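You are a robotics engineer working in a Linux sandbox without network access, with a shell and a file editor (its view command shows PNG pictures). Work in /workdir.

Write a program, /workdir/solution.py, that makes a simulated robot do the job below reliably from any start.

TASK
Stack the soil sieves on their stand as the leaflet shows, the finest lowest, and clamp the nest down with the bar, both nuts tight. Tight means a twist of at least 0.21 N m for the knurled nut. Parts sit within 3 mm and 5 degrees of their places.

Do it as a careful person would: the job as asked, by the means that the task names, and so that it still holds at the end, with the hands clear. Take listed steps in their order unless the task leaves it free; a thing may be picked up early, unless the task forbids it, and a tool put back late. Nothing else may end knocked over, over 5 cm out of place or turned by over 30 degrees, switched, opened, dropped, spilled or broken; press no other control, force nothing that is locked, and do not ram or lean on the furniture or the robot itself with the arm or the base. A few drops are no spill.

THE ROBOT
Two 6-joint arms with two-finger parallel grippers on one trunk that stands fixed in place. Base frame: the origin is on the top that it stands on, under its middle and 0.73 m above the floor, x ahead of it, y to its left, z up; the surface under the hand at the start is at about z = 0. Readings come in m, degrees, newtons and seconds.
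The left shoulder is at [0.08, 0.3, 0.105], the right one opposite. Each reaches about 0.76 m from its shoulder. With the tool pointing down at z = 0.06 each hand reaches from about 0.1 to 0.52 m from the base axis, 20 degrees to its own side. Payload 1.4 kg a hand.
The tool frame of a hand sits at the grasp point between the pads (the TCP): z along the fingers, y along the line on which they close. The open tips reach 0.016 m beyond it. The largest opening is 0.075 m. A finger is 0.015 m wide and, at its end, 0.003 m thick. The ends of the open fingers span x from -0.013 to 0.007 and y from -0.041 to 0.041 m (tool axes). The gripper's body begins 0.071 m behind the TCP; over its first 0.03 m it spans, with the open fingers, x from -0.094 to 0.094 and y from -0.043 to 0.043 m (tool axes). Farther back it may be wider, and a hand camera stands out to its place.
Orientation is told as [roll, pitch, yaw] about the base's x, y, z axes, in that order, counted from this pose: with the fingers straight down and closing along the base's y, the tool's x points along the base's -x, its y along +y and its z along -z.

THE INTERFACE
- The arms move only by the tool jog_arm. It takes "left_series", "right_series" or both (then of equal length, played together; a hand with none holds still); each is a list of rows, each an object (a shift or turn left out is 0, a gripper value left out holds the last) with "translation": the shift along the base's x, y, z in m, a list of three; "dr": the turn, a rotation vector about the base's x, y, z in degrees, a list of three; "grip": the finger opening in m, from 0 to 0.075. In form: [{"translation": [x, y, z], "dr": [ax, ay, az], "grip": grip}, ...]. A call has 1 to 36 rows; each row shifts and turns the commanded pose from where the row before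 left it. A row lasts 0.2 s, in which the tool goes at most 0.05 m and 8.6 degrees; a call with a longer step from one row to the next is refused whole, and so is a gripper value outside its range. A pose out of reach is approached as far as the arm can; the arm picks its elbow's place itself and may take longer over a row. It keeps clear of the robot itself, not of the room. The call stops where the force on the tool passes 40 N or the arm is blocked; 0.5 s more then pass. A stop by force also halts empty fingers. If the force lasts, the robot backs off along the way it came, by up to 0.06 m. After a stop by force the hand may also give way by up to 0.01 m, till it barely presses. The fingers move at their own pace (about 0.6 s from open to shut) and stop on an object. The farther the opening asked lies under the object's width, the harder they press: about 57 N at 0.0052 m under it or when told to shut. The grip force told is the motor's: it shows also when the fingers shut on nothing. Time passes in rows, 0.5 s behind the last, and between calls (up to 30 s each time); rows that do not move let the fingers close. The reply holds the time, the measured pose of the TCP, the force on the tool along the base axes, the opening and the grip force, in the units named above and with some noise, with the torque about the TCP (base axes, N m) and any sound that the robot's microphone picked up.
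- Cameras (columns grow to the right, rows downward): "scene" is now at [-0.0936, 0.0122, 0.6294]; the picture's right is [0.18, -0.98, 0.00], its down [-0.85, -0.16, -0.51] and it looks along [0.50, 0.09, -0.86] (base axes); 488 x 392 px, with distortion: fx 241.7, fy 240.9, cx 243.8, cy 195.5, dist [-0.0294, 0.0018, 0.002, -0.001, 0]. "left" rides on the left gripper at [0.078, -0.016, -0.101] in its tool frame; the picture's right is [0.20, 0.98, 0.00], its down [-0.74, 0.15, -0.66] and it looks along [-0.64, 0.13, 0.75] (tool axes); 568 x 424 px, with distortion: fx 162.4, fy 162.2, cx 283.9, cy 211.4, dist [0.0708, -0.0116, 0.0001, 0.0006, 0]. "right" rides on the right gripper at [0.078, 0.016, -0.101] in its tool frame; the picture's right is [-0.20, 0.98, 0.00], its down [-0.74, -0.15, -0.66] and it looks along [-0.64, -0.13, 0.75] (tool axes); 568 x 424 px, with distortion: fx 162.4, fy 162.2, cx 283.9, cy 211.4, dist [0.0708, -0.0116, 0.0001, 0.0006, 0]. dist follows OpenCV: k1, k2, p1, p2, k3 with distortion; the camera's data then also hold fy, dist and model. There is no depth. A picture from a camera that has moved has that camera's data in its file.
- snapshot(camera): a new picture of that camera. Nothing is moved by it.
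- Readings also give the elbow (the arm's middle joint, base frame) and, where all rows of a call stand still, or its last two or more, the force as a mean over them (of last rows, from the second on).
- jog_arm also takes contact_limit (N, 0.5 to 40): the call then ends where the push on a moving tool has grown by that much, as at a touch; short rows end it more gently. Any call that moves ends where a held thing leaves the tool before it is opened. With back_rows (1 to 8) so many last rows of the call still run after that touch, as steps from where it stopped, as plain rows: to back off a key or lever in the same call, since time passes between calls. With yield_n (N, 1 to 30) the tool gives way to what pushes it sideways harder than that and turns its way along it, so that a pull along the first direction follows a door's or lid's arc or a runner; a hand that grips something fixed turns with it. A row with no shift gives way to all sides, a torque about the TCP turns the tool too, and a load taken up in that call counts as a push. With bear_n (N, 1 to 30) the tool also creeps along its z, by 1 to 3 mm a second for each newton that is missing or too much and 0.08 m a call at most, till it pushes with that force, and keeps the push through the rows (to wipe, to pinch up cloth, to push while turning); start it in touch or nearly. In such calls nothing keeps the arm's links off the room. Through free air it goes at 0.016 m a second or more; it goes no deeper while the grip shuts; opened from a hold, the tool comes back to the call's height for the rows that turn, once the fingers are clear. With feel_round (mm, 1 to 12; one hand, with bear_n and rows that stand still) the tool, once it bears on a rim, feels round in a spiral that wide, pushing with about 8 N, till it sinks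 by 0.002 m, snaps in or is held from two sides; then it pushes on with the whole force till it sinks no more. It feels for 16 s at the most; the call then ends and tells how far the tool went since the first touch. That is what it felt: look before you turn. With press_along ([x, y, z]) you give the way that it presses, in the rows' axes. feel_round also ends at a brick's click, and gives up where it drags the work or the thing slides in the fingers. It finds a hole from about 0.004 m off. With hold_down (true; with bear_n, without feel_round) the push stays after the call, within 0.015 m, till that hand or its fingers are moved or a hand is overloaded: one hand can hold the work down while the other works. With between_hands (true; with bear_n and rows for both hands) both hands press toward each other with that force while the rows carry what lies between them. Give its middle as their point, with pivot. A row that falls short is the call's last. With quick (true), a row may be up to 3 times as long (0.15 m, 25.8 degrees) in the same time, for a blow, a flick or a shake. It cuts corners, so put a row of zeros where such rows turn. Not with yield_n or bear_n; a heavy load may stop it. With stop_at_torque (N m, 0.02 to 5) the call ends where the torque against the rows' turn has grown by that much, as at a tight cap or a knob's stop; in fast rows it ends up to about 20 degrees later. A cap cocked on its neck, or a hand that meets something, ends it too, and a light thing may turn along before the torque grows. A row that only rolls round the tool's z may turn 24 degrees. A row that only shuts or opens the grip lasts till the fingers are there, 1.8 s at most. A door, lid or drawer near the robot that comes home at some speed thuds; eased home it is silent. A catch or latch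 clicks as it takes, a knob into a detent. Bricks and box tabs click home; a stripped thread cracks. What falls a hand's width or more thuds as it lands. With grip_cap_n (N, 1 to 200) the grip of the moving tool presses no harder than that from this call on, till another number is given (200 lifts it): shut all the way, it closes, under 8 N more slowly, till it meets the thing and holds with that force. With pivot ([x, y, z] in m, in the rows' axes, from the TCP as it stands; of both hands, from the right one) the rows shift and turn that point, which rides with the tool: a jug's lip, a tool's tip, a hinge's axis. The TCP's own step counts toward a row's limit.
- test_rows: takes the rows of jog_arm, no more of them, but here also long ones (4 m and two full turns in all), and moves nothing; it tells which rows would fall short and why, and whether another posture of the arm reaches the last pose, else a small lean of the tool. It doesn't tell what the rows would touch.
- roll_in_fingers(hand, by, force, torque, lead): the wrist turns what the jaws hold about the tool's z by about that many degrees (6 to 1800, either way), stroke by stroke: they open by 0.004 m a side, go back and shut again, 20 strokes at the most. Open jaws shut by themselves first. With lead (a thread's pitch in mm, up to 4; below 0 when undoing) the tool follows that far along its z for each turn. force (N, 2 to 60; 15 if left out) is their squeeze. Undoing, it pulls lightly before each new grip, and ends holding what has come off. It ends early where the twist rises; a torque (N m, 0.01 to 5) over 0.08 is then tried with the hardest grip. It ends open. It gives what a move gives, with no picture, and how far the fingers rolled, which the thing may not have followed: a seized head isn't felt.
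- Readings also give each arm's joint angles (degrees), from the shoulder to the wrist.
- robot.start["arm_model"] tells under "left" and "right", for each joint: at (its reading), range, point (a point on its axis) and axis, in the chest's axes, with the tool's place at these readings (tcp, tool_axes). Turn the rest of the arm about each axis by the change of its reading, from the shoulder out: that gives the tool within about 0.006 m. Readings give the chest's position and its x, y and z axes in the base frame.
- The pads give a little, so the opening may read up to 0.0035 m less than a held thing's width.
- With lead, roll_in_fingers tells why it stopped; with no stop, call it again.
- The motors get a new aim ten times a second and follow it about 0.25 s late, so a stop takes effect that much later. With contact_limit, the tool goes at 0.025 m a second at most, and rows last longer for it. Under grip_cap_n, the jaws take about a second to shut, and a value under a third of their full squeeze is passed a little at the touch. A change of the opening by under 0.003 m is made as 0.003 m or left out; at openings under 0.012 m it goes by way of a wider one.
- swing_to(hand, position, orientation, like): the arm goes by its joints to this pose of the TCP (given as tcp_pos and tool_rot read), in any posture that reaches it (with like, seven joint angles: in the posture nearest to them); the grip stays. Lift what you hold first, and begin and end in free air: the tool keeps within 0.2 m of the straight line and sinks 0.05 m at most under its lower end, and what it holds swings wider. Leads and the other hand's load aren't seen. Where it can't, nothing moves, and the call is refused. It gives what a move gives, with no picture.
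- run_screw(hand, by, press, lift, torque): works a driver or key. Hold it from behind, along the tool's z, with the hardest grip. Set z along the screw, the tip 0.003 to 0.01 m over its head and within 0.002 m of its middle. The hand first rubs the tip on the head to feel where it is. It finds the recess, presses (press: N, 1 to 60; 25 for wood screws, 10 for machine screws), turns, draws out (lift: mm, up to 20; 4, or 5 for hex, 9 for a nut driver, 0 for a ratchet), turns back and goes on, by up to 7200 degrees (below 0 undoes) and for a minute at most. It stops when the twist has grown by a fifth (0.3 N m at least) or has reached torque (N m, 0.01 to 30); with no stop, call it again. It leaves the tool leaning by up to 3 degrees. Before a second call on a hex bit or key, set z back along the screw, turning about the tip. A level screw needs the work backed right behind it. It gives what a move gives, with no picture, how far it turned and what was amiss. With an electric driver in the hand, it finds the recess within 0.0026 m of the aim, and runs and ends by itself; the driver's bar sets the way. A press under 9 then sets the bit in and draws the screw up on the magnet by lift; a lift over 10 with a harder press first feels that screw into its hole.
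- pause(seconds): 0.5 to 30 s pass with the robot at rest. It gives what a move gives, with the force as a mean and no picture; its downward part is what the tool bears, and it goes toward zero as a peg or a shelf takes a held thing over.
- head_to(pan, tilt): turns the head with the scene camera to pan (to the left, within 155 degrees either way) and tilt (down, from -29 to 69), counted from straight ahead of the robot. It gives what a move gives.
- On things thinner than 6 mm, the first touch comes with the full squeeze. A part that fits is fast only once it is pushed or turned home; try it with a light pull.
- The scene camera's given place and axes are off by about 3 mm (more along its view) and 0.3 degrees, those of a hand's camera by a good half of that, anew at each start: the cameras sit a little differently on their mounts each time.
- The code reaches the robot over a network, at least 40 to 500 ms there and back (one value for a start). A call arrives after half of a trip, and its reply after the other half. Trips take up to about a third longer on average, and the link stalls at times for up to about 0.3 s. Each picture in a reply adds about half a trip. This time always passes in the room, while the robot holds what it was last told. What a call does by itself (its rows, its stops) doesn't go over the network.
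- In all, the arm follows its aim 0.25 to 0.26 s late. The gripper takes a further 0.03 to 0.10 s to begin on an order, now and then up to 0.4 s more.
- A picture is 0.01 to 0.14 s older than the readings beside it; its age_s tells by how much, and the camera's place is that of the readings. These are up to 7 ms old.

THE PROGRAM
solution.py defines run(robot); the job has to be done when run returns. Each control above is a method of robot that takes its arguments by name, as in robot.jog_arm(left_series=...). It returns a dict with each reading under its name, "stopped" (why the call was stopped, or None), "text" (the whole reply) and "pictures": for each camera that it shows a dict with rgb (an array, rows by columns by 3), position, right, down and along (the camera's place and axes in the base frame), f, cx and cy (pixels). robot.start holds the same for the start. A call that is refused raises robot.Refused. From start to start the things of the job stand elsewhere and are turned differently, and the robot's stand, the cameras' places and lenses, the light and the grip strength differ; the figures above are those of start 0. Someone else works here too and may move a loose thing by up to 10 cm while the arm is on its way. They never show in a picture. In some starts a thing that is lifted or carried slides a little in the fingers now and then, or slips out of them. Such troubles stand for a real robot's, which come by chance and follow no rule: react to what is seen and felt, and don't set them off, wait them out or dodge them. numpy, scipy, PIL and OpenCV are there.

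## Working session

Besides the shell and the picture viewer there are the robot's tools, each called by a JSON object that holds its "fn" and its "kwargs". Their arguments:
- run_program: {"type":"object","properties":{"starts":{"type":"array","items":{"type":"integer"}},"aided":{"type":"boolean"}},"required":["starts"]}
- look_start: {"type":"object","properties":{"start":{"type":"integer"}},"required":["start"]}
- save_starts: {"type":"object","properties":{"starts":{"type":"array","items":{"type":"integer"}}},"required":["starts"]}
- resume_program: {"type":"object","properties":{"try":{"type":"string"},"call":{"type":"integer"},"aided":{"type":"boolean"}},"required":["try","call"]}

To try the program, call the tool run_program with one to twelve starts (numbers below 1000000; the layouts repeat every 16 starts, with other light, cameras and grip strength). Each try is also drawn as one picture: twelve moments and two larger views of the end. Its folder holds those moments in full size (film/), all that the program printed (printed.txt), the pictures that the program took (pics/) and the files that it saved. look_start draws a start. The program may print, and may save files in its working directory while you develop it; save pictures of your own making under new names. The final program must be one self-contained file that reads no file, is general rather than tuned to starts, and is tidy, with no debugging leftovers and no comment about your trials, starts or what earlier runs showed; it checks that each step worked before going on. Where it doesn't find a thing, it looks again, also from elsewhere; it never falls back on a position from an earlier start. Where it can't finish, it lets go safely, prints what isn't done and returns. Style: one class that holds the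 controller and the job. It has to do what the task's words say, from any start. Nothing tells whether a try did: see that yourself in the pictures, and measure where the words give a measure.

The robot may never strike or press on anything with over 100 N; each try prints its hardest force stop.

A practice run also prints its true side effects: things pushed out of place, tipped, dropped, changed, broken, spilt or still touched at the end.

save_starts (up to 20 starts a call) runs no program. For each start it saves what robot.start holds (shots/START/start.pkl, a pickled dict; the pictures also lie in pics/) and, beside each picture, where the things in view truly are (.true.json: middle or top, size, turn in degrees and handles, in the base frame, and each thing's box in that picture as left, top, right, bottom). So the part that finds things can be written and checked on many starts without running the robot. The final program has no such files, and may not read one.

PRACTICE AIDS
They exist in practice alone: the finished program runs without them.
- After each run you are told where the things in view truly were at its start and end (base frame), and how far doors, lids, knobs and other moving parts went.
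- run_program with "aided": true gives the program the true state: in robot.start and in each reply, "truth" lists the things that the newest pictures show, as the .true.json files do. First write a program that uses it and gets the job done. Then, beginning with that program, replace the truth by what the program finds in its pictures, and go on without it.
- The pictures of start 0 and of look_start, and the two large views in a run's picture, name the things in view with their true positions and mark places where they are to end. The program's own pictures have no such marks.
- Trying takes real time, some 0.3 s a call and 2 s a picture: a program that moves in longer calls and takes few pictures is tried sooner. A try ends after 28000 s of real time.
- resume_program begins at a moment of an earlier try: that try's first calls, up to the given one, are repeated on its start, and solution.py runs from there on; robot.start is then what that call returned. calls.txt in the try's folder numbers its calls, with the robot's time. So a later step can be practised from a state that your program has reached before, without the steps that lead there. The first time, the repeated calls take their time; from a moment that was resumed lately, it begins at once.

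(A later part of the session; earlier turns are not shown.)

```bash
cd /workdir; cat src/a_model.py
```

```text
"""Stacks the soil sieves on their stand and clamps the nest with the bar and the two nuts.

Things are found by matching drawings of them with the pictures. Each sighting feeds a Kalman filter
that holds the places of the things and the errors of the arms' readings. Lengths are in metres and
angles in degrees; a pose is a 4 x 4 matrix, and most helpers also take whole stacks of poses.
"""
from collections import Counter
from contextlib import suppress
from itertools import product
from types import SimpleNamespace as Rec

import cv2
import numpy as np
from numpy.linalg import inv, norm
from scipy.sparse.csgraph import dijkstra
from scipy.spatial.transform import Rotation

# ---------------------------------------------------------------------------------------- geometry

X, Y, Z = range(3)


def shift(x=0.0, y=0.0, z=0.0):
    offset = np.stack(np.broadcast_arrays(x, y, z), -1)
    pose = np.zeros(offset.shape[:-1] + (4, 4)) + np.eye(4)
    pose[..., :3, 3] = offset
    return pose


def turn(axis, degrees):
    angle, i, j = np.radians(degrees), (axis + 1) % 3, (axis + 2) % 3
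    pose = np.zeros(np.shape(angle) + (4, 4)) + np.eye(4)
    pose[..., i, i] = pose[..., j, j] = np.cos(angle)
    pose[..., j, i], pose[..., i, j] = np.sin(angle), -np.sin(angle)
    return pose


def frame(position, rotation):
    pose = shift(*position)
    pose[:3, :3] = rotation.as_matrix()
    return pose


def placed(x, y, z, yaw, roll, pitch):
    return shift(x, y, z) @ turn(Z, yaw) @ turn(X, roll) @ turn(Y, pitch)


def carry(pose, points):
    return np.asarray(points) @ np.swapaxes(pose[..., :3, :3], -1, -2) + pose[..., None, :3, 3]


def gap(pose, origin):
    """The shift and the rotation vector (in radians) that lead from origin to pose."""
    return np.r_[pose[:3, 3] - origin[:3, 3], Rotation.from_matrix(pose[:3, :3] @ origin[:3, :3].T).as_rotvec()]


def stepped(pose, step):
    """The pose after a step as gap tells it."""
    return frame(pose[:3, 3] + step[:3], Rotation.from_rotvec(step[3:]) * Rotation.from_matrix(pose[:3, :3]))


def between(start, end, count):
    return np.array([stepped(start, gap(end, start) * share) for share in np.linspace(0, 1, count + 1)])


def spread(metres, degrees):
    """The covariance of a pose that is uncertain by so much."""
    return np.diag([metres ** 2] * 3 + [np.radians(degrees) ** 2] * 3)


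def heading(pose):
    return np.degrees(np.arctan2(pose[..., 1, 0], pose[..., 0, 0]))


def lean(pose):
    return np.degrees(np.arccos(np.clip(pose[..., 2, 2], -1, 1)))


# ----------------------------------------------------------------------------------------- the arms

SIDE = {'left': 1, 'right': -1}
OTHER = {'left': 'right', 'right': 'left'}
SHOULDER = {hand: shift(.06, .3 * side, .105) for hand, side in SIDE.items()}
LOWEST = np.array([-148, -88, 2, -88, -88, -118])
HIGHEST = np.array([148, 118, 175, 88, 88, 118])
DOWN = turn(Y, 180)
WRIST_TO_TCP = shift(.044, 0, .1663)


def links(shoulder, q):
    """The poses of upper arm, forearm, wrist and tool at the joint angles q."""
    upper = shoulder @ turn(Z, q[..., 0]) @ shift(x=.02) @ turn(Y, q[..., 1])
    fore = upper @ shift(z=.264) @ turn(Y, q[..., 2] - 90)
    wrist = fore @ shift(.245, 0, .06) @ turn(Y, q[..., 3] - 90)
    return upper, fore, wrist, wrist @ shift(z=-.074) @ turn(X, q[..., 4]) @ turn(Z, q[..., 5]) @ DOWN @ WRIST_TO_TCP


def forward(shoulder, q):
    return links(shoulder, q)[-1]


def backward(shoulder, tool):
    """The joint angles for a pose of the tool; they are NaN where it is out of reach."""
    tool = inv(shoulder) @ tool
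    x, y, z = np.moveaxis((tool @ inv(WRIST_TO_TCP))[..., :3, 3], -1, 0)
    yaw = np.arctan2(y, x)
    wrist = turn(Z, -np.degrees(yaw)) @ tool @ DOWN
    pitch = np.arctan2(wrist[..., 0, 2], wrist[..., 2, 2])
    out, up = np.hypot(x, y) - .02 + .074 * np.sin(pitch), z + .074 * np.cos(pitch)
    span, upper, fore = np.hypot(out, up), .264, np.hypot(.245, .06)
    with np.errstate(invalid='ignore'):
        lift = np.arctan2(out, up) - np.arccos((upper ** 2 + span ** 2 - fore ** 2) / (2 * upper * span))
        bend = np.arccos((span ** 2 - upper ** 2 - fore ** 2) / (2 * upper * fore)) + np.arctan2(.06, .245)
    swing, roll = np.arcsin(np.clip(-wrist[..., 1, 2], -1, 1)), np.arctan2(wrist[..., 1, 0], wrist[..., 1, 1])
    return np.degrees(np.stack([yaw, lift, bend, pitch - lift - bend + np.pi, swing, roll], -1))


def leeway(q):
    """How far the joints stay from their limits and from the stretched arm."""
    return np.nan_to_num(np.minimum(np.minimum(q - LOWEST, HIGHEST - q).min(-1), q[..., 2] - 22), nan=-99)


def weight_on(q):
    """The relative torque that gravity puts on each joint."""
    upper, fore, wrist = np.moveaxis(np.radians(np.cumsum(q[..., 1:4], -1) - [0, 104, 180]), -1, 0)
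    swing = np.radians(q[..., 4])
    hand = -np.sin(wrist) * (.3 + .7 * np.cos(swing))
    return np.stack([0 * hand, np.sin(upper) + .7 * np.cos(fore) + .3 * hand, np.cos(fore) + .4 * hand, hand,
                     -np.sin(swing) * np.cos(wrist), 0 * hand], -1)


def pointing(azimuth, tilt):
    """The tool leaning so that its fingers point towards azimuth; they close along a level line."""
    return turn(Z, azimuth) @ turn(Y, -np.asarray(tilt)) @ DOWN


def tilt_of(tool):
    return np.degrees(np.arctan2(-tool[2, 0], -tool[2, 2]))


def beads(*strings):
    """Spheres (x, y, z, radius), from strings of them given by the first, the last and their number."""
    return np.vstack([np.linspace(*string) for string in strings])


ARM_SPHERES = (beads(((0, 0, .03, .036), (0, 0, .264, .05), 5)),
               beads(((.04, 0, .06, .045), (.245, 0, .06, .045), 5)),
               beads(((.02, 0, -.04, .035), (.075, 0, -.074, .035), 2),
                     ((-.015, 0, -.074, .03), (.04, 0, -.074, .035), 2)))
HAND_SPHERES = beads(*[((-.002, y, z, .013), (-.085, y, z, .013), 6) for y in (-.029, 0, .029) for z in (-.061, -.077)],
                     ((-.044, 0, -.105, .032), (-.044, 0, -.17, .035), 3),
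                     ((-.01, 0, -.12, .015), (.06, 0, -.115, .015), 4))
FINGER_SPHERES = beads(((.004, .001, .009, .004), (.001, .011, -.04, .011), 6),
                       ((-.004, .001, .012, .004), (-.024, .003, -.017, .006), 4),
                       ((-.016, .007, -.03, .009), (-.05, .01, -.045, .011), 3),
                       ((-.038, .006, -.03, .007), (-.084, .011, -.055, .011), 4))
# Cuts across a finger: the z of each, the finger's thickness there, and the x of its two edges.
FINGER_SECTIONS = ((.012, .003, .008, -.004), (.016, .003, -.002, -.005), (-.015, .0075, .009, -.028),
                   (-.056, .026, .009, -.095), (-.07, .026, .01, -.097))


def hand_spheres(hand, opening):
    """The fingers' spheres and those of the rest of the hand, in the tool's frame."""
    finger, camera = FINGER_SPHERES + [0, opening / 2, 0, 0], [.088, -.018 * SIDE[hand], -.11, .023]
    return np.vstack([finger, finger * [1, -1, 1, 1]]), np.vstack([HAND_SPHERES, camera])


def arm_spheres(shoulder, q):
    return np.concatenate([placed_spheres(*pair) for pair in zip(links(shoulder, q), ARM_SPHERES)], -2)


def placed_spheres(pose, spheres):
    centres = carry(pose, spheres[:, :3])
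    return np.concatenate([centres, np.broadcast_to(spheres[:, 3:], centres.shape[:-1] + (1,))], -1)


# --------------------------------------------------------------------------------------- the things

PLATE_TOP, ROD_OFFSET, ROD_TOP = .018, .078, .191
RIM_RADIUS, SPIGOT, BAR_HEIGHT, NUT_HEIGHT = .05, .007, .016, .02
SPIGOT_PROFILE = [(.0443, 0), (.0443, SPIGOT), (RIM_RADIUS, SPIGOT)]
SIEVES = ('blue', 'green', 'yellow', 'red')  # from the finest up, as on the leaflet

# Red, green and blue as they look where the table is 140, 140, 140; the fourth number marks bare metal.
TABLE, BLACK, STEEL, MESH = np.array([(140, 140, 140, 0), (50, 50, 50, 0), (158, 158, 153, 1), (140, 135, 128, 0)])
PLATE, WHITE, PAPER, CARD = np.array([(197, 189, 178, 0), (215, 208, 200, 0), (250, 246, 245, 0), (125, 95, 65, 0)])
PAINT = dict(zip(SIEVES, np.array([(50, 76, 145, 0), (48, 110, 66, 0), (196, 165, 45, 0), (175, 56, 50, 0)])))


def lathe(profile, colours, x=0.0):
    """The faces of a round body with a profile of (radius, height) corners."""
    return [('wall' if a[0] == b[0] else 'disc', (x, 0.0), a, b, colour)
            for a, b, colour in zip(profile, profile[1:], colours)]


def shelter(radius, height):
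    """The space under a round body, which lies in its shadow."""
    return [('shadow', (0.0, 0.0), (radius, height), (0, height), None)]


def block(low, high, colour):
    return [('box', (0.0, 0.0), low, high, colour)]


def raised(faces, x, y, z):
    """The same faces at another place."""
    return [(kind, xy, tuple(np.add(a, (x, y, z))), tuple(np.add(b, (x, y, z))), colour) if kind == 'box' else
            (kind, (xy[0] + x, xy[1] + y), (a[0], a[1] + z), (b[0], b[1] + z), colour)
            for kind, xy, a, b, colour in faces]


def post(radius, bottom, top, x=0.0):
    """A solid cylinder, as its pose and its half sizes."""
    return shift(x, 0, (bottom + top) / 2), np.array([radius, (top - bottom) / 2])


def slab(low, high):
    """A solid box, as its pose and its half sizes."""
    return shift(*np.add(low, high) / 2), np.subtract(high, low) / 2


def model(faces, solids, yaws=(0,), pitch=0, fallen=(), blur=.25):
    """A kind of thing: the faces that it shows, the solids that it fills, the ways in which it rests on the table as
    (z, yaw, roll, pitch), as it belongs and after a fall, and by how many pixels its drawing may be off."""
    return Rec(faces=faces, solids=solids, size=solids[0][1].max(),
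               upright=[(0, yaw, 0, pitch) for yaw in yaws], fallen=list(fallen), blur=blur)


def stand_model():
    faces = block((-.1, -.0678, .0013), (.1, .0678, .017), PLATE)
    faces += lathe([(.0527, PLATE_TOP), (.0527, .025), (.0575, .025), (.0575, PLATE_TOP)], [BLACK * 1.2] * 3)
    solids = [slab((-.1, -.068, 0), (.1, .068, PLATE_TOP)), post(.057, 0, .025)]
    for x in (-ROD_OFFSET, ROD_OFFSET):
        faces += lathe([(.004, .022), (.004, ROD_TOP), (0, ROD_TOP)], [STEEL] * 2, x)
        solids.append(post(.004, 0, ROD_TOP, x))
    return model(faces, solids, range(0, 180, 12))


def pan_model():
    profile = [(RIM_RADIUS, .0012), (RIM_RADIUS, .03), (.0475, .03), (.0475, .0045), (0, .0045)]
    faces = lathe(profile, [.92 * WHITE, WHITE, 1.05 * WHITE, .84 * WHITE])
    return model(faces, [post(RIM_RADIUS, 0, .03)], fallen=[(.03, 0, 0, 180)])


def sieve_model(paint):
    profile = SPIGOT_PROFILE + [(RIM_RADIUS, .035), (.0474, .035), (.0474, .0102), (.0432, .0102), (0, .0102)]
    faces = lathe(profile, [paint, paint, paint, 1.15 * paint, paint, .62 * paint, MESH]) + shelter(.0499, SPIGOT)
    return model(faces, [post(RIM_RADIUS, 0, .035)], fallen=[(.035, 0, 0, 180)])


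def lid_model():
    profile = SPIGOT_PROFILE + [(RIM_RADIUS, .0108), (.0106, .0108), (.0106, .0327), (0, .0327)]
    faces = lathe(profile, [WHITE, WHITE, .9 * WHITE, WHITE, BLACK, BLACK]) + shelter(.0499, SPIGOT)
    return model(faces, [post(RIM_RADIUS, 0, .011), post(.0105, .011, .033)])


def bar_model():
    faces = block((-.096, -.019, .0004), (.096, .019, .0156), STEEL)
    for x, radius, colour in ((0, .0125, STEEL * .5), (-ROD_OFFSET, .0049, BLACK), (ROD_OFFSET, .0049, BLACK)):
        faces += lathe([(radius, BAR_HEIGHT + 1e-5), (0, BAR_HEIGHT + 1e-5)], [colour], x)
    return model(faces, [slab((-.096, -.019, 0), (.096, .019, BAR_HEIGHT))], range(0, 180, 6))


def nut_model():
    profile = [(.0087, 0), (.0087, .0065), (.0162, .0065), (.0162, NUT_HEIGHT), (.0042, NUT_HEIGHT), (0, NUT_HEIGHT)]
    faces = lathe(profile, [.9 * BLACK] * 4 + [.2 * BLACK])
    faces += lathe([(.0087, 0), (.0044, 0), (0, 0)], [.9 * BLACK, .2 * BLACK])
    fallen = [(NUT_HEIGHT, 0, 0, 180)] + [(.0162, yaw, 0, 90) for yaw in range(0, 360, 24)]
    return model(faces, [post(.016, .0065, NUT_HEIGHT), post(.0087, 0, .0065)], fallen=fallen)


def leaflet_model():
    prop = turn(Y, -30) @ shift(.16, 0, .12), np.array([.03, .21, .12])
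    solids = [slab((-.003, -.21, 0), (.003, .21, .306)), prop]
    return model(block((0, -.21, 0), (.002, .21, .305), PAPER), solids, (-6, 0, 6), 30, blur=3)


def packet_model():
    faces = block((-.055, -.08, 0), (.055, .06, .05), WHITE) + block((-.055, .06, 0), (.055, .08, .05), CARD)
    return model(faces, [slab((-.055, -.08, 0), (.055, .08, .05))], range(0, 360, 20), blur=3)


KINDS = dict({name: sieve_model(paint) for name, paint in PAINT.items()}, stand=stand_model(), pan=pan_model(),
             lid=lid_model(), bar=bar_model(), nut=nut_model(), leaflet=leaflet_model(), packet=packet_model())

# For each part: where the TCP grips it (off its middle, above its foot), the fingers' opening before and in the
# grip, the height of its seat on the stand, and how far it sinks into that seat.
HANDLING = {name: Rec(aside=.0488, height=.031, opening=.026, width=.003, seat=PLATE_TOP + level, depth=SPIGOT)
            for name, level in zip(SIEVES, (.023, .051, .079, .107))}
HANDLING.update(pan=Rec(aside=.0488, height=.027, opening=.026, width=.003, seat=PLATE_TOP, depth=.0085),
                lid=Rec(aside=0, height=.0295, opening=.044, width=.0208, seat=PLATE_TOP + .135, depth=SPIGOT),
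                bar=Rec(aside=0, height=.0185, opening=.064, width=.0377, seat=PLATE_TOP + .146, depth=.027),
                nut=Rec(aside=0, height=.0195, opening=.05, width=.0304, seat=ROD_TOP - .004, depth=.004))
BAR_TOP, PITCH = HANDLING['bar'].seat + BAR_HEIGHT, .00125

# Grips for a nut that has fallen over, and those of them that can set it from its side onto its foot.
ALL_ROUND_A_NUT = [shift(z=.013 if abs(tilt) < 125 else .006) @ pointing(0, tilt) @ shift(.0015, 0, -.007)
                   for tilt in range(-180, 180, 4)]
UPENDING = [grip for grip in ALL_ROUND_A_NUT if round(tilt_of(grip)) in (-44, 64)]

# The table, the wall behind it, the camera's mast and the bases of the arms.
TABLE_TOP = slab((-1, -1, -.1), (1, 1, 0))
FIXTURES = [slab((.745, -1, 0), (1, 1, 1)), post(.06, 0, .06), (turn(Y, -12) @ shift(z=.35), np.array([.045, .35]))]
FIXTURES += [(shift(*shoulder[:2, 3]) @ pose, size) for shoulder in SHOULDER.values()
             for pose, size in (slab((-.035, -.1, 0), (.035, .1, .01)), post(.05, 0, .1))]


def righting(grip, may_lie):
    """How to pitch a held part about the line on which the fingers close to put it down: the turn that brings it
    to its rest, and the lean that it is left with, because the hand can tilt only so far over the table."""
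    tilt = tilt_of(grip)
    for rest in (0, -90 * np.sign(tilt)):
        left = np.clip(tilt + rest, -26, 46) - tilt - rest
        if abs(left) < 25 or not may_lie:
            break
    return rest, left


def resting(kind, grip, pitch):
    """The pose in which a part touches the table when pitched about the line on which the fingers close."""
    pose = frame((0, 0, 0), Rotation.from_rotvec(-pitch * grip[:3, 1], degrees=True))
    return shift(z=-carry(pose, cover(kind.solids)[:, :3])[:, 2].min()) @ pose


def distance(spheres, solids):
    """The least distance between spheres and solids, which are cylinders or boxes with their half sizes."""
    least = np.full(spheres.shape[:-2], 1.0)
    for pose, size in solids:
        local = abs((spheres[..., :3] - pose[:3, 3]) @ pose[:3, :3])
        if len(size) == 2:
            local = np.stack([np.hypot(local[..., 0], local[..., 1]), local[..., 2]], -1)
        excess = local - size
        signed = norm(np.maximum(excess, 0), axis=-1) + np.minimum(excess.max(-1), 0)
        least = np.minimum(least, (signed - spheres[..., 3]).min(-1))
    return least


def cover(solids):
    """Small spheres over the top and the bottom of solids."""
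    spheres = []
    for pose, size in solids:
        half = size[[0, -2]]
        points = np.array(list(product(*[np.linspace(-h, h, int(h / .009) + 2) for h in half], (-size[-1], size[-1]))))
        if len(size) == 2:
            points[:, :2] *= (abs(points[:, :2]).max(1) / np.maximum(norm(points[:, :2], axis=1), 1e-9))[:, None]
        spheres.append(np.c_[carry(pose, points), np.zeros(len(points))])
    return np.vstack(spheres)
```

```bash
cd /workdir; cat src/b_vision.py
```

```text
# ------------------------------------------------------------------------------------------- vision

def view_of(picture):
    rgb = picture['rgb'].astype(np.float32)
    axes = Rotation.from_matrix(np.array([picture['right'], picture['down'], picture['along']]).T)
    return Rec(pose=frame(picture['position'], axes), dist=np.array(picture['dist'], float),
               lens=np.array([[picture['f'], 0, picture['cx']], [0, picture['fy'], picture['cy']], [0, 0, 1]]),
               fine=cv2.GaussianBlur(rgb, (0, 0), .6), soft=cv2.GaussianBlur(rgb, (0, 0), 1.3),
               hidden=np.zeros(rgb.shape[:2], np.uint8))


def project(view, points):
    depth = np.maximum(points[..., 2], 1e-3)
    x, y = points[..., 0] / depth, points[..., 1] / depth
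    r = np.minimum(x * x + y * y, 5)
    k1, k2, p1, p2, k3 = view.dist
    return np.stack([view.lens[0, 0] * (x * k + 2 * p1 * x * y + p2 * (r + 2 * x * x)) + view.lens[0, 2],
                     view.lens[1, 1] * (y * k + p1 * (r + 2 * y * y) + 2 * p2 * x * y) + view.lens[1, 2]], -1)


def rays(view, pixels):
    flat = cv2.undistortPointsIter(pixels.reshape(-1, 1, 2), view.lens, view.dist, None, None, (3, 20, 1e-9))[:, 0]
    return np.c_[flat, np.ones(len(flat))]


def sample(image, pixels):
    pixels = pixels.astype(np.float32)
    return cv2.remap(image, pixels[..., 0], pixels[..., 1], cv2.INTER_LINEAR, borderMode=cv2.BORDER_REPLICATE)


def in_sight(view, points):
    """Which of these points lie in the picture and not behind the robot."""
    pixels, size = project(view, points), np.array(view.hidden.shape[::-1])
    column, row = np.moveaxis(np.clip(pixels, 0, size - 1).astype(int), -1, 0)
    return (pixels > 3).all(-1) & (pixels < size - 4).all(-1) & (points[..., 2] > .01) & (view.hidden[row, column] == 0)


def hide(view, corners):
    """Marks the part of the picture that a convex piece of the robot covers."""
    outline = cv2.convexHull(np.clip(project(view, corners), -4000, 4000).round().astype(np.int32))
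    cv2.fillConvexPoly(view.hidden, outline, 1)
    cv2.polylines(view.hidden, [outline], True, 1, 7)


def cast(bodies, directions):
    """For rays from the camera: how far they go, and the colour, the face and whether it is bare metal."""
    count = len(directions)
    seen = Rec(depth=np.full(count, 9.), colour=np.zeros((count, 3)) + TABLE[:3],
               face=np.full(count, -1), metal=np.zeros(count, bool))

    def hit(depth, valid, colour, shade, face):
        valid = valid & (depth > 0) & (depth < seen.depth)
        if valid.any():
            seen.depth[valid], seen.face[valid], seen.metal[valid] = depth[valid], face, colour[3] > 0
            seen.colour[valid] = shade * colour[:3]

    number, shadows = 0, []
    with np.errstate(all='ignore'):
        for faces, pose in bodies:
            eye, way = inv(pose)[:3, 3], directions @ pose[:3, :3]
            level = (way[:, :2] ** 2).sum(1)
            for kind, xy, a, b, colour in faces:
                number += 3
                off = eye[:2] - xy
                if kind == 'disc':
                    depth = (a[1] - eye[2]) / way[:, 2]
                    radius = np.hypot(*(off + depth[:, None] * way[:, :2]).T)
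                    hit(depth, (radius - a[0]) * (radius - b[0]) <= 0, colour, 1, number)
                elif kind == 'wall':
                    along = way[:, :2] @ off
                    root = np.sqrt(along ** 2 - level * (off @ off - a[0] ** 2))
                    for side, depth in enumerate([(-along - root) / level, (root - along) / level]):
                        height = eye[2] + depth * way[:, 2]
                        hit(depth, (height - a[1]) * (height - b[1]) <= 0, colour, (.85, .7)[side], number + side)
                elif kind == 'shadow':
                    shadows.append((eye - (*xy, a[1]), way, a[0]))
                else:
                    low, high = (a - eye) / way, (b - eye) / way
                    entries = np.minimum(low, high)
                    depth = entries.max(1)
                    inside = depth < np.maximum(low, high).min(1)
                    for axis, shade in enumerate((.78, .78, 1)):
                        hit(depth, inside & (entries[:, axis] == depth), colour, shade, number + axis)
    shaded = np.zeros(count, bool)
    for eye, way, radius in shadows:
        x, y, z = (eye + seen.depth[:, None] * way).T
        shaded |= (np.hypot(x, y) < radius) & (z < 1e-4) & (z > -.06)
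    seen.colour[shaded] *= .35
    return seen


def edge_points(faces, eye, pitch):
    """Points on the edges and silhouettes of faces, about pitch radians apart, and the edges' directions."""
    points, ways, circles = [], [], set()

    def count(length, place, least):
        return int(np.clip(length / (pitch * norm(place - eye)), least, 120))

    def line(a, b):
        a, b = np.array(a, float), np.array(b, float)
        n = count(norm(b - a), (a + b) / 2, 1)
        points.append(a + (np.arange(n)[:, None] + .5) / n * (b - a))
        ways.append(np.tile((b - a) / norm(b - a), (n, 1)))

    for kind, xy, a, b, _ in faces:
        if kind == 'box':
            for corner, axis in product(product(*zip(a, b)), range(3)):
                if corner[axis] == a[axis]:
                    line(corner, np.where(np.arange(3) == axis, b, corner))
            continue
        for radius, height in (a, b):
            if kind != 'shadow' and radius > 0 and (xy, radius, height) not in circles:
                circles.add((xy, radius, height))
                t = np.linspace(0, 2 * np.pi, count(2 * np.pi * radius, np.array([*xy, height]), 10), endpoint=False)
                points.append(np.c_[radius * np.cos(t), radius * np.sin(t), 0 * t] + [*xy, height])
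                ways.append(np.c_[-np.sin(t), np.cos(t), 0 * t])
        if kind == 'wall':
            off = eye[:2] - xy
            for t in np.arctan2(off[1], off[0]) + np.arccos(min(1, a[0] / norm(off))) * np.array([-1, 1]):
                foot = xy + a[0] * np.array([np.cos(t), np.sin(t)])
                line([*foot, a[1]], [*foot, b[1]])
    return np.vstack(points), np.vstack(ways)


def outline(view, faces, pose, others, spacing=3):
    """The edges that the picture should show of a thing, each with the change of colour across it."""
    points, ways = edge_points(faces, inv(pose)[:3, 3], spacing / view.lens[0, 0])
    shown = in_sight(view, carry(pose, points))
    if shown.sum() < 8:
        return None
    points, ways = points[shown], ways[shown]
    places = carry(pose, points)
    pixels, ranges = project(view, places), norm(places, axis=1)
    normals = (project(view, carry(pose, points + 1e-4 * ways)) - pixels) @ [[0, 1], [-1, 0]]
    normals /= np.maximum(norm(normals, axis=1), 1e-12)[:, None]
    beside = rays(view, np.vstack([pixels + .6 * normals, pixels - .6 * normals]))
    seen = cast([(faces, pose), *others], np.vstack([places / ranges[:, None], beside]))
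    on, ahead, behind = np.arange(3 * len(points)).reshape(3, -1)
    change = seen.colour[ahead] - seen.colour[behind]
    chroma = change - change.mean(1, keepdims=True)
    coloured = norm(chroma, axis=1) > 45
    metal = (seen.metal[ahead] | seen.metal[behind]) & (norm(change, axis=1) < 120) & ~coloured
    uncovered = seen.depth[on] > ranges - .0006
    keep = uncovered & (seen.face[ahead] != seen.face[behind]) & (metal | (norm(change, axis=1) > 20))
    if keep.sum() < 8:
        return None
    change[coloured], change[metal] = (chroma + .5 * (change - chroma))[coloured], 23
    contrast = norm(change[keep], axis=1)
    return Rec(points=points[keep], pixels=pixels[keep], normals=normals[keep], metal=metal[keep],
               change=change[keep] / contrast[:, None], weight=np.clip(contrast / 80, .3, 1))


def nearest_edges(view, edges, reach):
    """How many pixels off each expected edge the picture has one, and how sure that is."""
    offsets = np.arange(-reach - 1, reach + 1.01, .25)
    colours = sample(view.fine, edges.pixels[:, None] + offsets[:, None] * edges.normals[:, None])
    profile = (colours * edges.change[:, None]).sum(2)
    slope, offsets = profile[:, 4:] - profile[:, :-4], offsets[3:-3]
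    slope = np.where(edges.metal[:, None], abs(slope), slope)
    before, here, after = slope[:, :-2], slope[:, 1:-1], slope[:, 2:]
    merit = ((here >= after) & (here > before)) * np.clip(here, 0, 30) * np.exp(-.5 * (offsets / (.6 * reach)) ** 2)
    best = np.arange(len(merit)), merit.argmax(1)
    offset = offsets[best[1]] + .125 * (before - after)[best] / np.minimum((before - 2 * here + after)[best], -1e-6)
    sure = np.clip((here[best] - 3) / 12, 0, 1) * (merit[best] > 0)
    return np.where(sure > 0, offset, 0), sure


def refine(view, faces, pose, guess, covariance, others):
    """Draws a pose onto the nearest edges of the picture."""
    prior = inv(covariance)
    for reach in (3, 2, 1.5):
        edges = outline(view, faces, pose, others)
        if edges is None:
            return None
        offset, sure = nearest_edges(view, edges, reach)
        goal = edges.pixels + offset[:, None] * edges.normals
        for _ in range(4):
            places = carry(pose, edges.points)
            pixels = project(view, places)
            miss = ((goal - pixels) * edges.normals).sum(1)
            slope = ((project(view, places + 1e-5 * np.eye(3)[:, None]) - pixels) * edges.normals).sum(2).T / 1e-5
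            slope = np.c_[slope, np.cross(places - pose[:3, 3], slope)]
            weight = 2 * sure * edges.weight / (1 + (miss / (.3 * reach)) ** 2)
            information = slope.T @ (slope * weight[:, None])
            pull = slope.T @ (weight * miss) - prior @ gap(pose, guess)
            pose = stepped(pose, np.linalg.solve(information + prior, pull))
    tolerance = 1 + .0003 * view.lens[0, 0] / norm(places, axis=1)
    return Rec(pose=pose, information=information, evidence=edges.weight.sum(),
               surprise=gap(pose, guess) @ prior @ gap(pose, guess),
               score=np.average(sure * np.exp(-(miss / tolerance) ** 2), weights=edges.weight))


def fit(view, faces, guess, covariance, others=()):
    """The pose before the camera in which the faces best match the picture, or None if they are out of sight."""
    edges = outline(view, faces, guess, others, 5)
    if edges is None:
        return None
    random, root = np.random.default_rng(0), np.linalg.cholesky(covariance)
    few = random.permutation(len(edges.points))[:160]
    arms, across, weight = edges.points[few] @ guess[:3, :3].T, 1.5 * edges.normals[few], edges.weight[few]

    def merit(draws):
        steps = draws @ root.T
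        turned = arms @ Rotation.from_rotvec(steps[:, 3:]).as_matrix().transpose(0, 2, 1)
        pixels = project(view, turned + (guess[:3, 3] + steps[:, :3])[:, None])
        slope = ((sample(view.soft, pixels + across) - sample(view.soft, pixels - across)) * edges.change[few]).sum(2)
        slope = np.where(edges.metal[few], .6 * abs(slope), slope)
        return np.tanh(slope / (40 * weight)) @ weight / weight.sum() - .003 * (draws ** 2).sum(1)

    draws = np.vstack([np.zeros(6), 1.1 * random.normal(size=(1200, 6))])
    draws = draws[np.argsort(-merit(draws))[:20]]
    for scale in (.5, .35, .25, .18, .12, .08, .05):
        nearby = draws[:, None] + scale * random.normal(size=(len(draws), 25, 6)) * (np.arange(25) > 0)[:, None]
        draws = nearby[np.arange(len(draws)), merit(nearby.reshape(-1, 6)).reshape(len(draws), -1).argmax(1)]
    fits = [refine(view, faces, stepped(guess, root @ draw), guess, covariance, others)
            for draw in (np.zeros(6), *draws[np.argsort(-merit(draws))[[0, 3]]])]
    return max(filter(None, fits), key=lambda found: found.score - .003 * found.surprise, default=None)


def paint_on(view, pose, others):
    """The name of the paint that the wall of a sieve at this pose has in the picture."""
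    wall = carry(pose @ turn(Z, np.arange(0, 360, 4)), [(.0487, 0, .024)])[:, 0]
    colours = sample(view.fine, project(view, wall)[None])[0] / np.median(view.fine[::8, ::8], (0, 1))
    tint = (colours - colours.mean(1, keepdims=True))[in_sight(view, wall) & (cast(others, wall).depth > 1)].sum(0)
    return max(SIEVES, key=lambda name: tint @ PAINT[name][:3] / PAINT[name][:3].std())


CELL = .003
GRID = np.stack(np.meshgrid(np.arange(-.05, .85, CELL), np.arange(-.95, .95, CELL), 0, indexing='ij'), -1)[:, :, 0]
VIVID = 2.5 * np.eye(3) - .5


def top_view(view, eye, known):
    """The picture laid onto the table top, as its difference from the bare table, with the known things left out."""
    points = carry(inv(eye), GRID)
    image, valid = sample(view.fine, project(view, points)), in_sight(view, points) & (GRID[..., 0] < .74)
    coarse = points[1::3, 1::3]
    taken = (cast(known, coarse.reshape(-1, 3)).face >= 0).reshape(coarse.shape[:2]).astype(np.uint8)
    valid &= cv2.resize(cv2.dilate(taken, np.ones((2, 2))), valid.shape[::-1]) == 0
    small, usable = image[::4, ::4], (valid & (abs(GRID[..., 1]) < .7))[::4, ::4]
    if usable.sum() < 30:
        return Rec(image=0 * image, valid=0 * valid)
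    table = overall = np.median(small[usable], 0) + 1
    for tolerance, blur in ((.15, 12), (.1, 8), (.07, 6)):
        bare = (usable * np.exp(-((small / table - 1) ** 2).mean(2) / tolerance ** 2)).astype(np.float32)[..., None]
        table = ((cv2.GaussianBlur(small * bare, (0, 0), blur) + 1e-3 * overall)
                 / (cv2.GaussianBlur(bare, (0, 0), blur)[..., None] + 1e-3))
    return Rec(image=(image / cv2.resize(table, valid.shape[::-1]) - 1) @ VIVID * valid[..., None], valid=valid)


def likeness(image, valid, drawing, body):
    """How well a drawing of a body agrees with each place of an image, in colour and in pattern."""
    def correlate(a, b):
        return cv2.matchTemplate(a, b, cv2.TM_CCORR)

    mask = cv2.dilate(body, cv2.getStructuringElement(cv2.MORPH_ELLIPSE, (9, 9)))
    drawing = cv2.GaussianBlur(drawing.astype(np.float32), (0, 0), .8) * mask[..., None]
    energy, relief = (drawing ** 2).sum(2), drawing - mask[..., None] * drawing.sum((0, 1)) / (mask.sum() + 1)
    there = correlate((image ** 2).sum(2), mask)
    level = sum(correlate(image[..., channel], mask) ** 2 for channel in range(3)) / (mask.sum() + 1)
    variance = np.maximum(there - level, 0) + .02 * energy.sum() + 1e-6
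    colour = 2 * correlate(image, drawing) / (there + .7 * correlate(valid, energy) + .3 * energy.sum() + 1e-6)
    pattern = correlate(image, relief) / np.sqrt(variance * ((relief ** 2).sum() + 1e-6))
    return (2 * np.maximum(colour, pattern) + pattern) / 3


def spot(top, eye, kind, rests, low, high):
    """The places between the corners low and high that look like a thing in one of its rests, each with its merit."""
    size = max(norm(pose[:2, 3]) + norm(size[:-1]) for pose, size in kind.solids)
    half = int(size / CELL) + 14
    tile = int(np.clip(eye[2, 3] * .2 / CELL, 10, 40)) * (1 if len(rests) == 1 else 2)
    pad = half + tile
    image = cv2.copyMakeBorder(top.image.astype(np.float32), *[pad] * 4, cv2.BORDER_CONSTANT)
    valid = np.pad(top.valid, pad).astype(np.float32)
    window = GRID[:2 * half + 1, :2 * half + 1] - GRID[half, half]
    first, last = ((np.clip([low, high], (0, -.75), (.72, .75)) - GRID[0, 0, :2]) / CELL).astype(int)
    found = []
    for i, j in product(range(first[0], last[0], tile), range(first[1], last[1], tile)):
        area = np.s_[i + tile:i + 2 * pad, j + tile:j + 2 * pad]
        if (image[area] ** 2).sum() < 1:
            continue
        middle = GRID[0, 0] + CELL * np.array([i + tile // 2, j + tile // 2, 0])
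        directions = carry(inv(eye), window + middle).reshape(-1, 3)
        for rest in rests:
            seen = cast([(kind.faces, inv(eye) @ placed(*middle[:2], *rest))], directions)
            body = (seen.face >= 0).reshape(window.shape[:2]).astype(np.float32)
            shadow = .3 * cv2.GaussianBlur(body, (0, 0), 3) * (1 - body)
            drawing = (seen.colour.reshape(window.shape) / TABLE[:3] - 1) @ VIVID - shadow[..., None]
            merit = likeness(image[area], valid[area], drawing, body)
            for _ in range(2):
                cell = np.unravel_index(merit.argmax(), merit.shape)
                found.append((merit[cell], *(GRID[0, 0, :2] + CELL * np.add((i, j), cell)), *rest))
                cv2.circle(merit, (int(cell[1]), int(cell[0])), 12, 0, -1)
    best = []
    for merit, *place in sorted(found, reverse=True):
        free = distance(np.array([[*place[:2], .01, 0]]), FIXTURES) > .012
        if merit > .42 and free and all(norm(np.subtract(place[:2], other[:2])) > .03 for _, other in best):
            best.append((merit, place))
    return best[:8]
```

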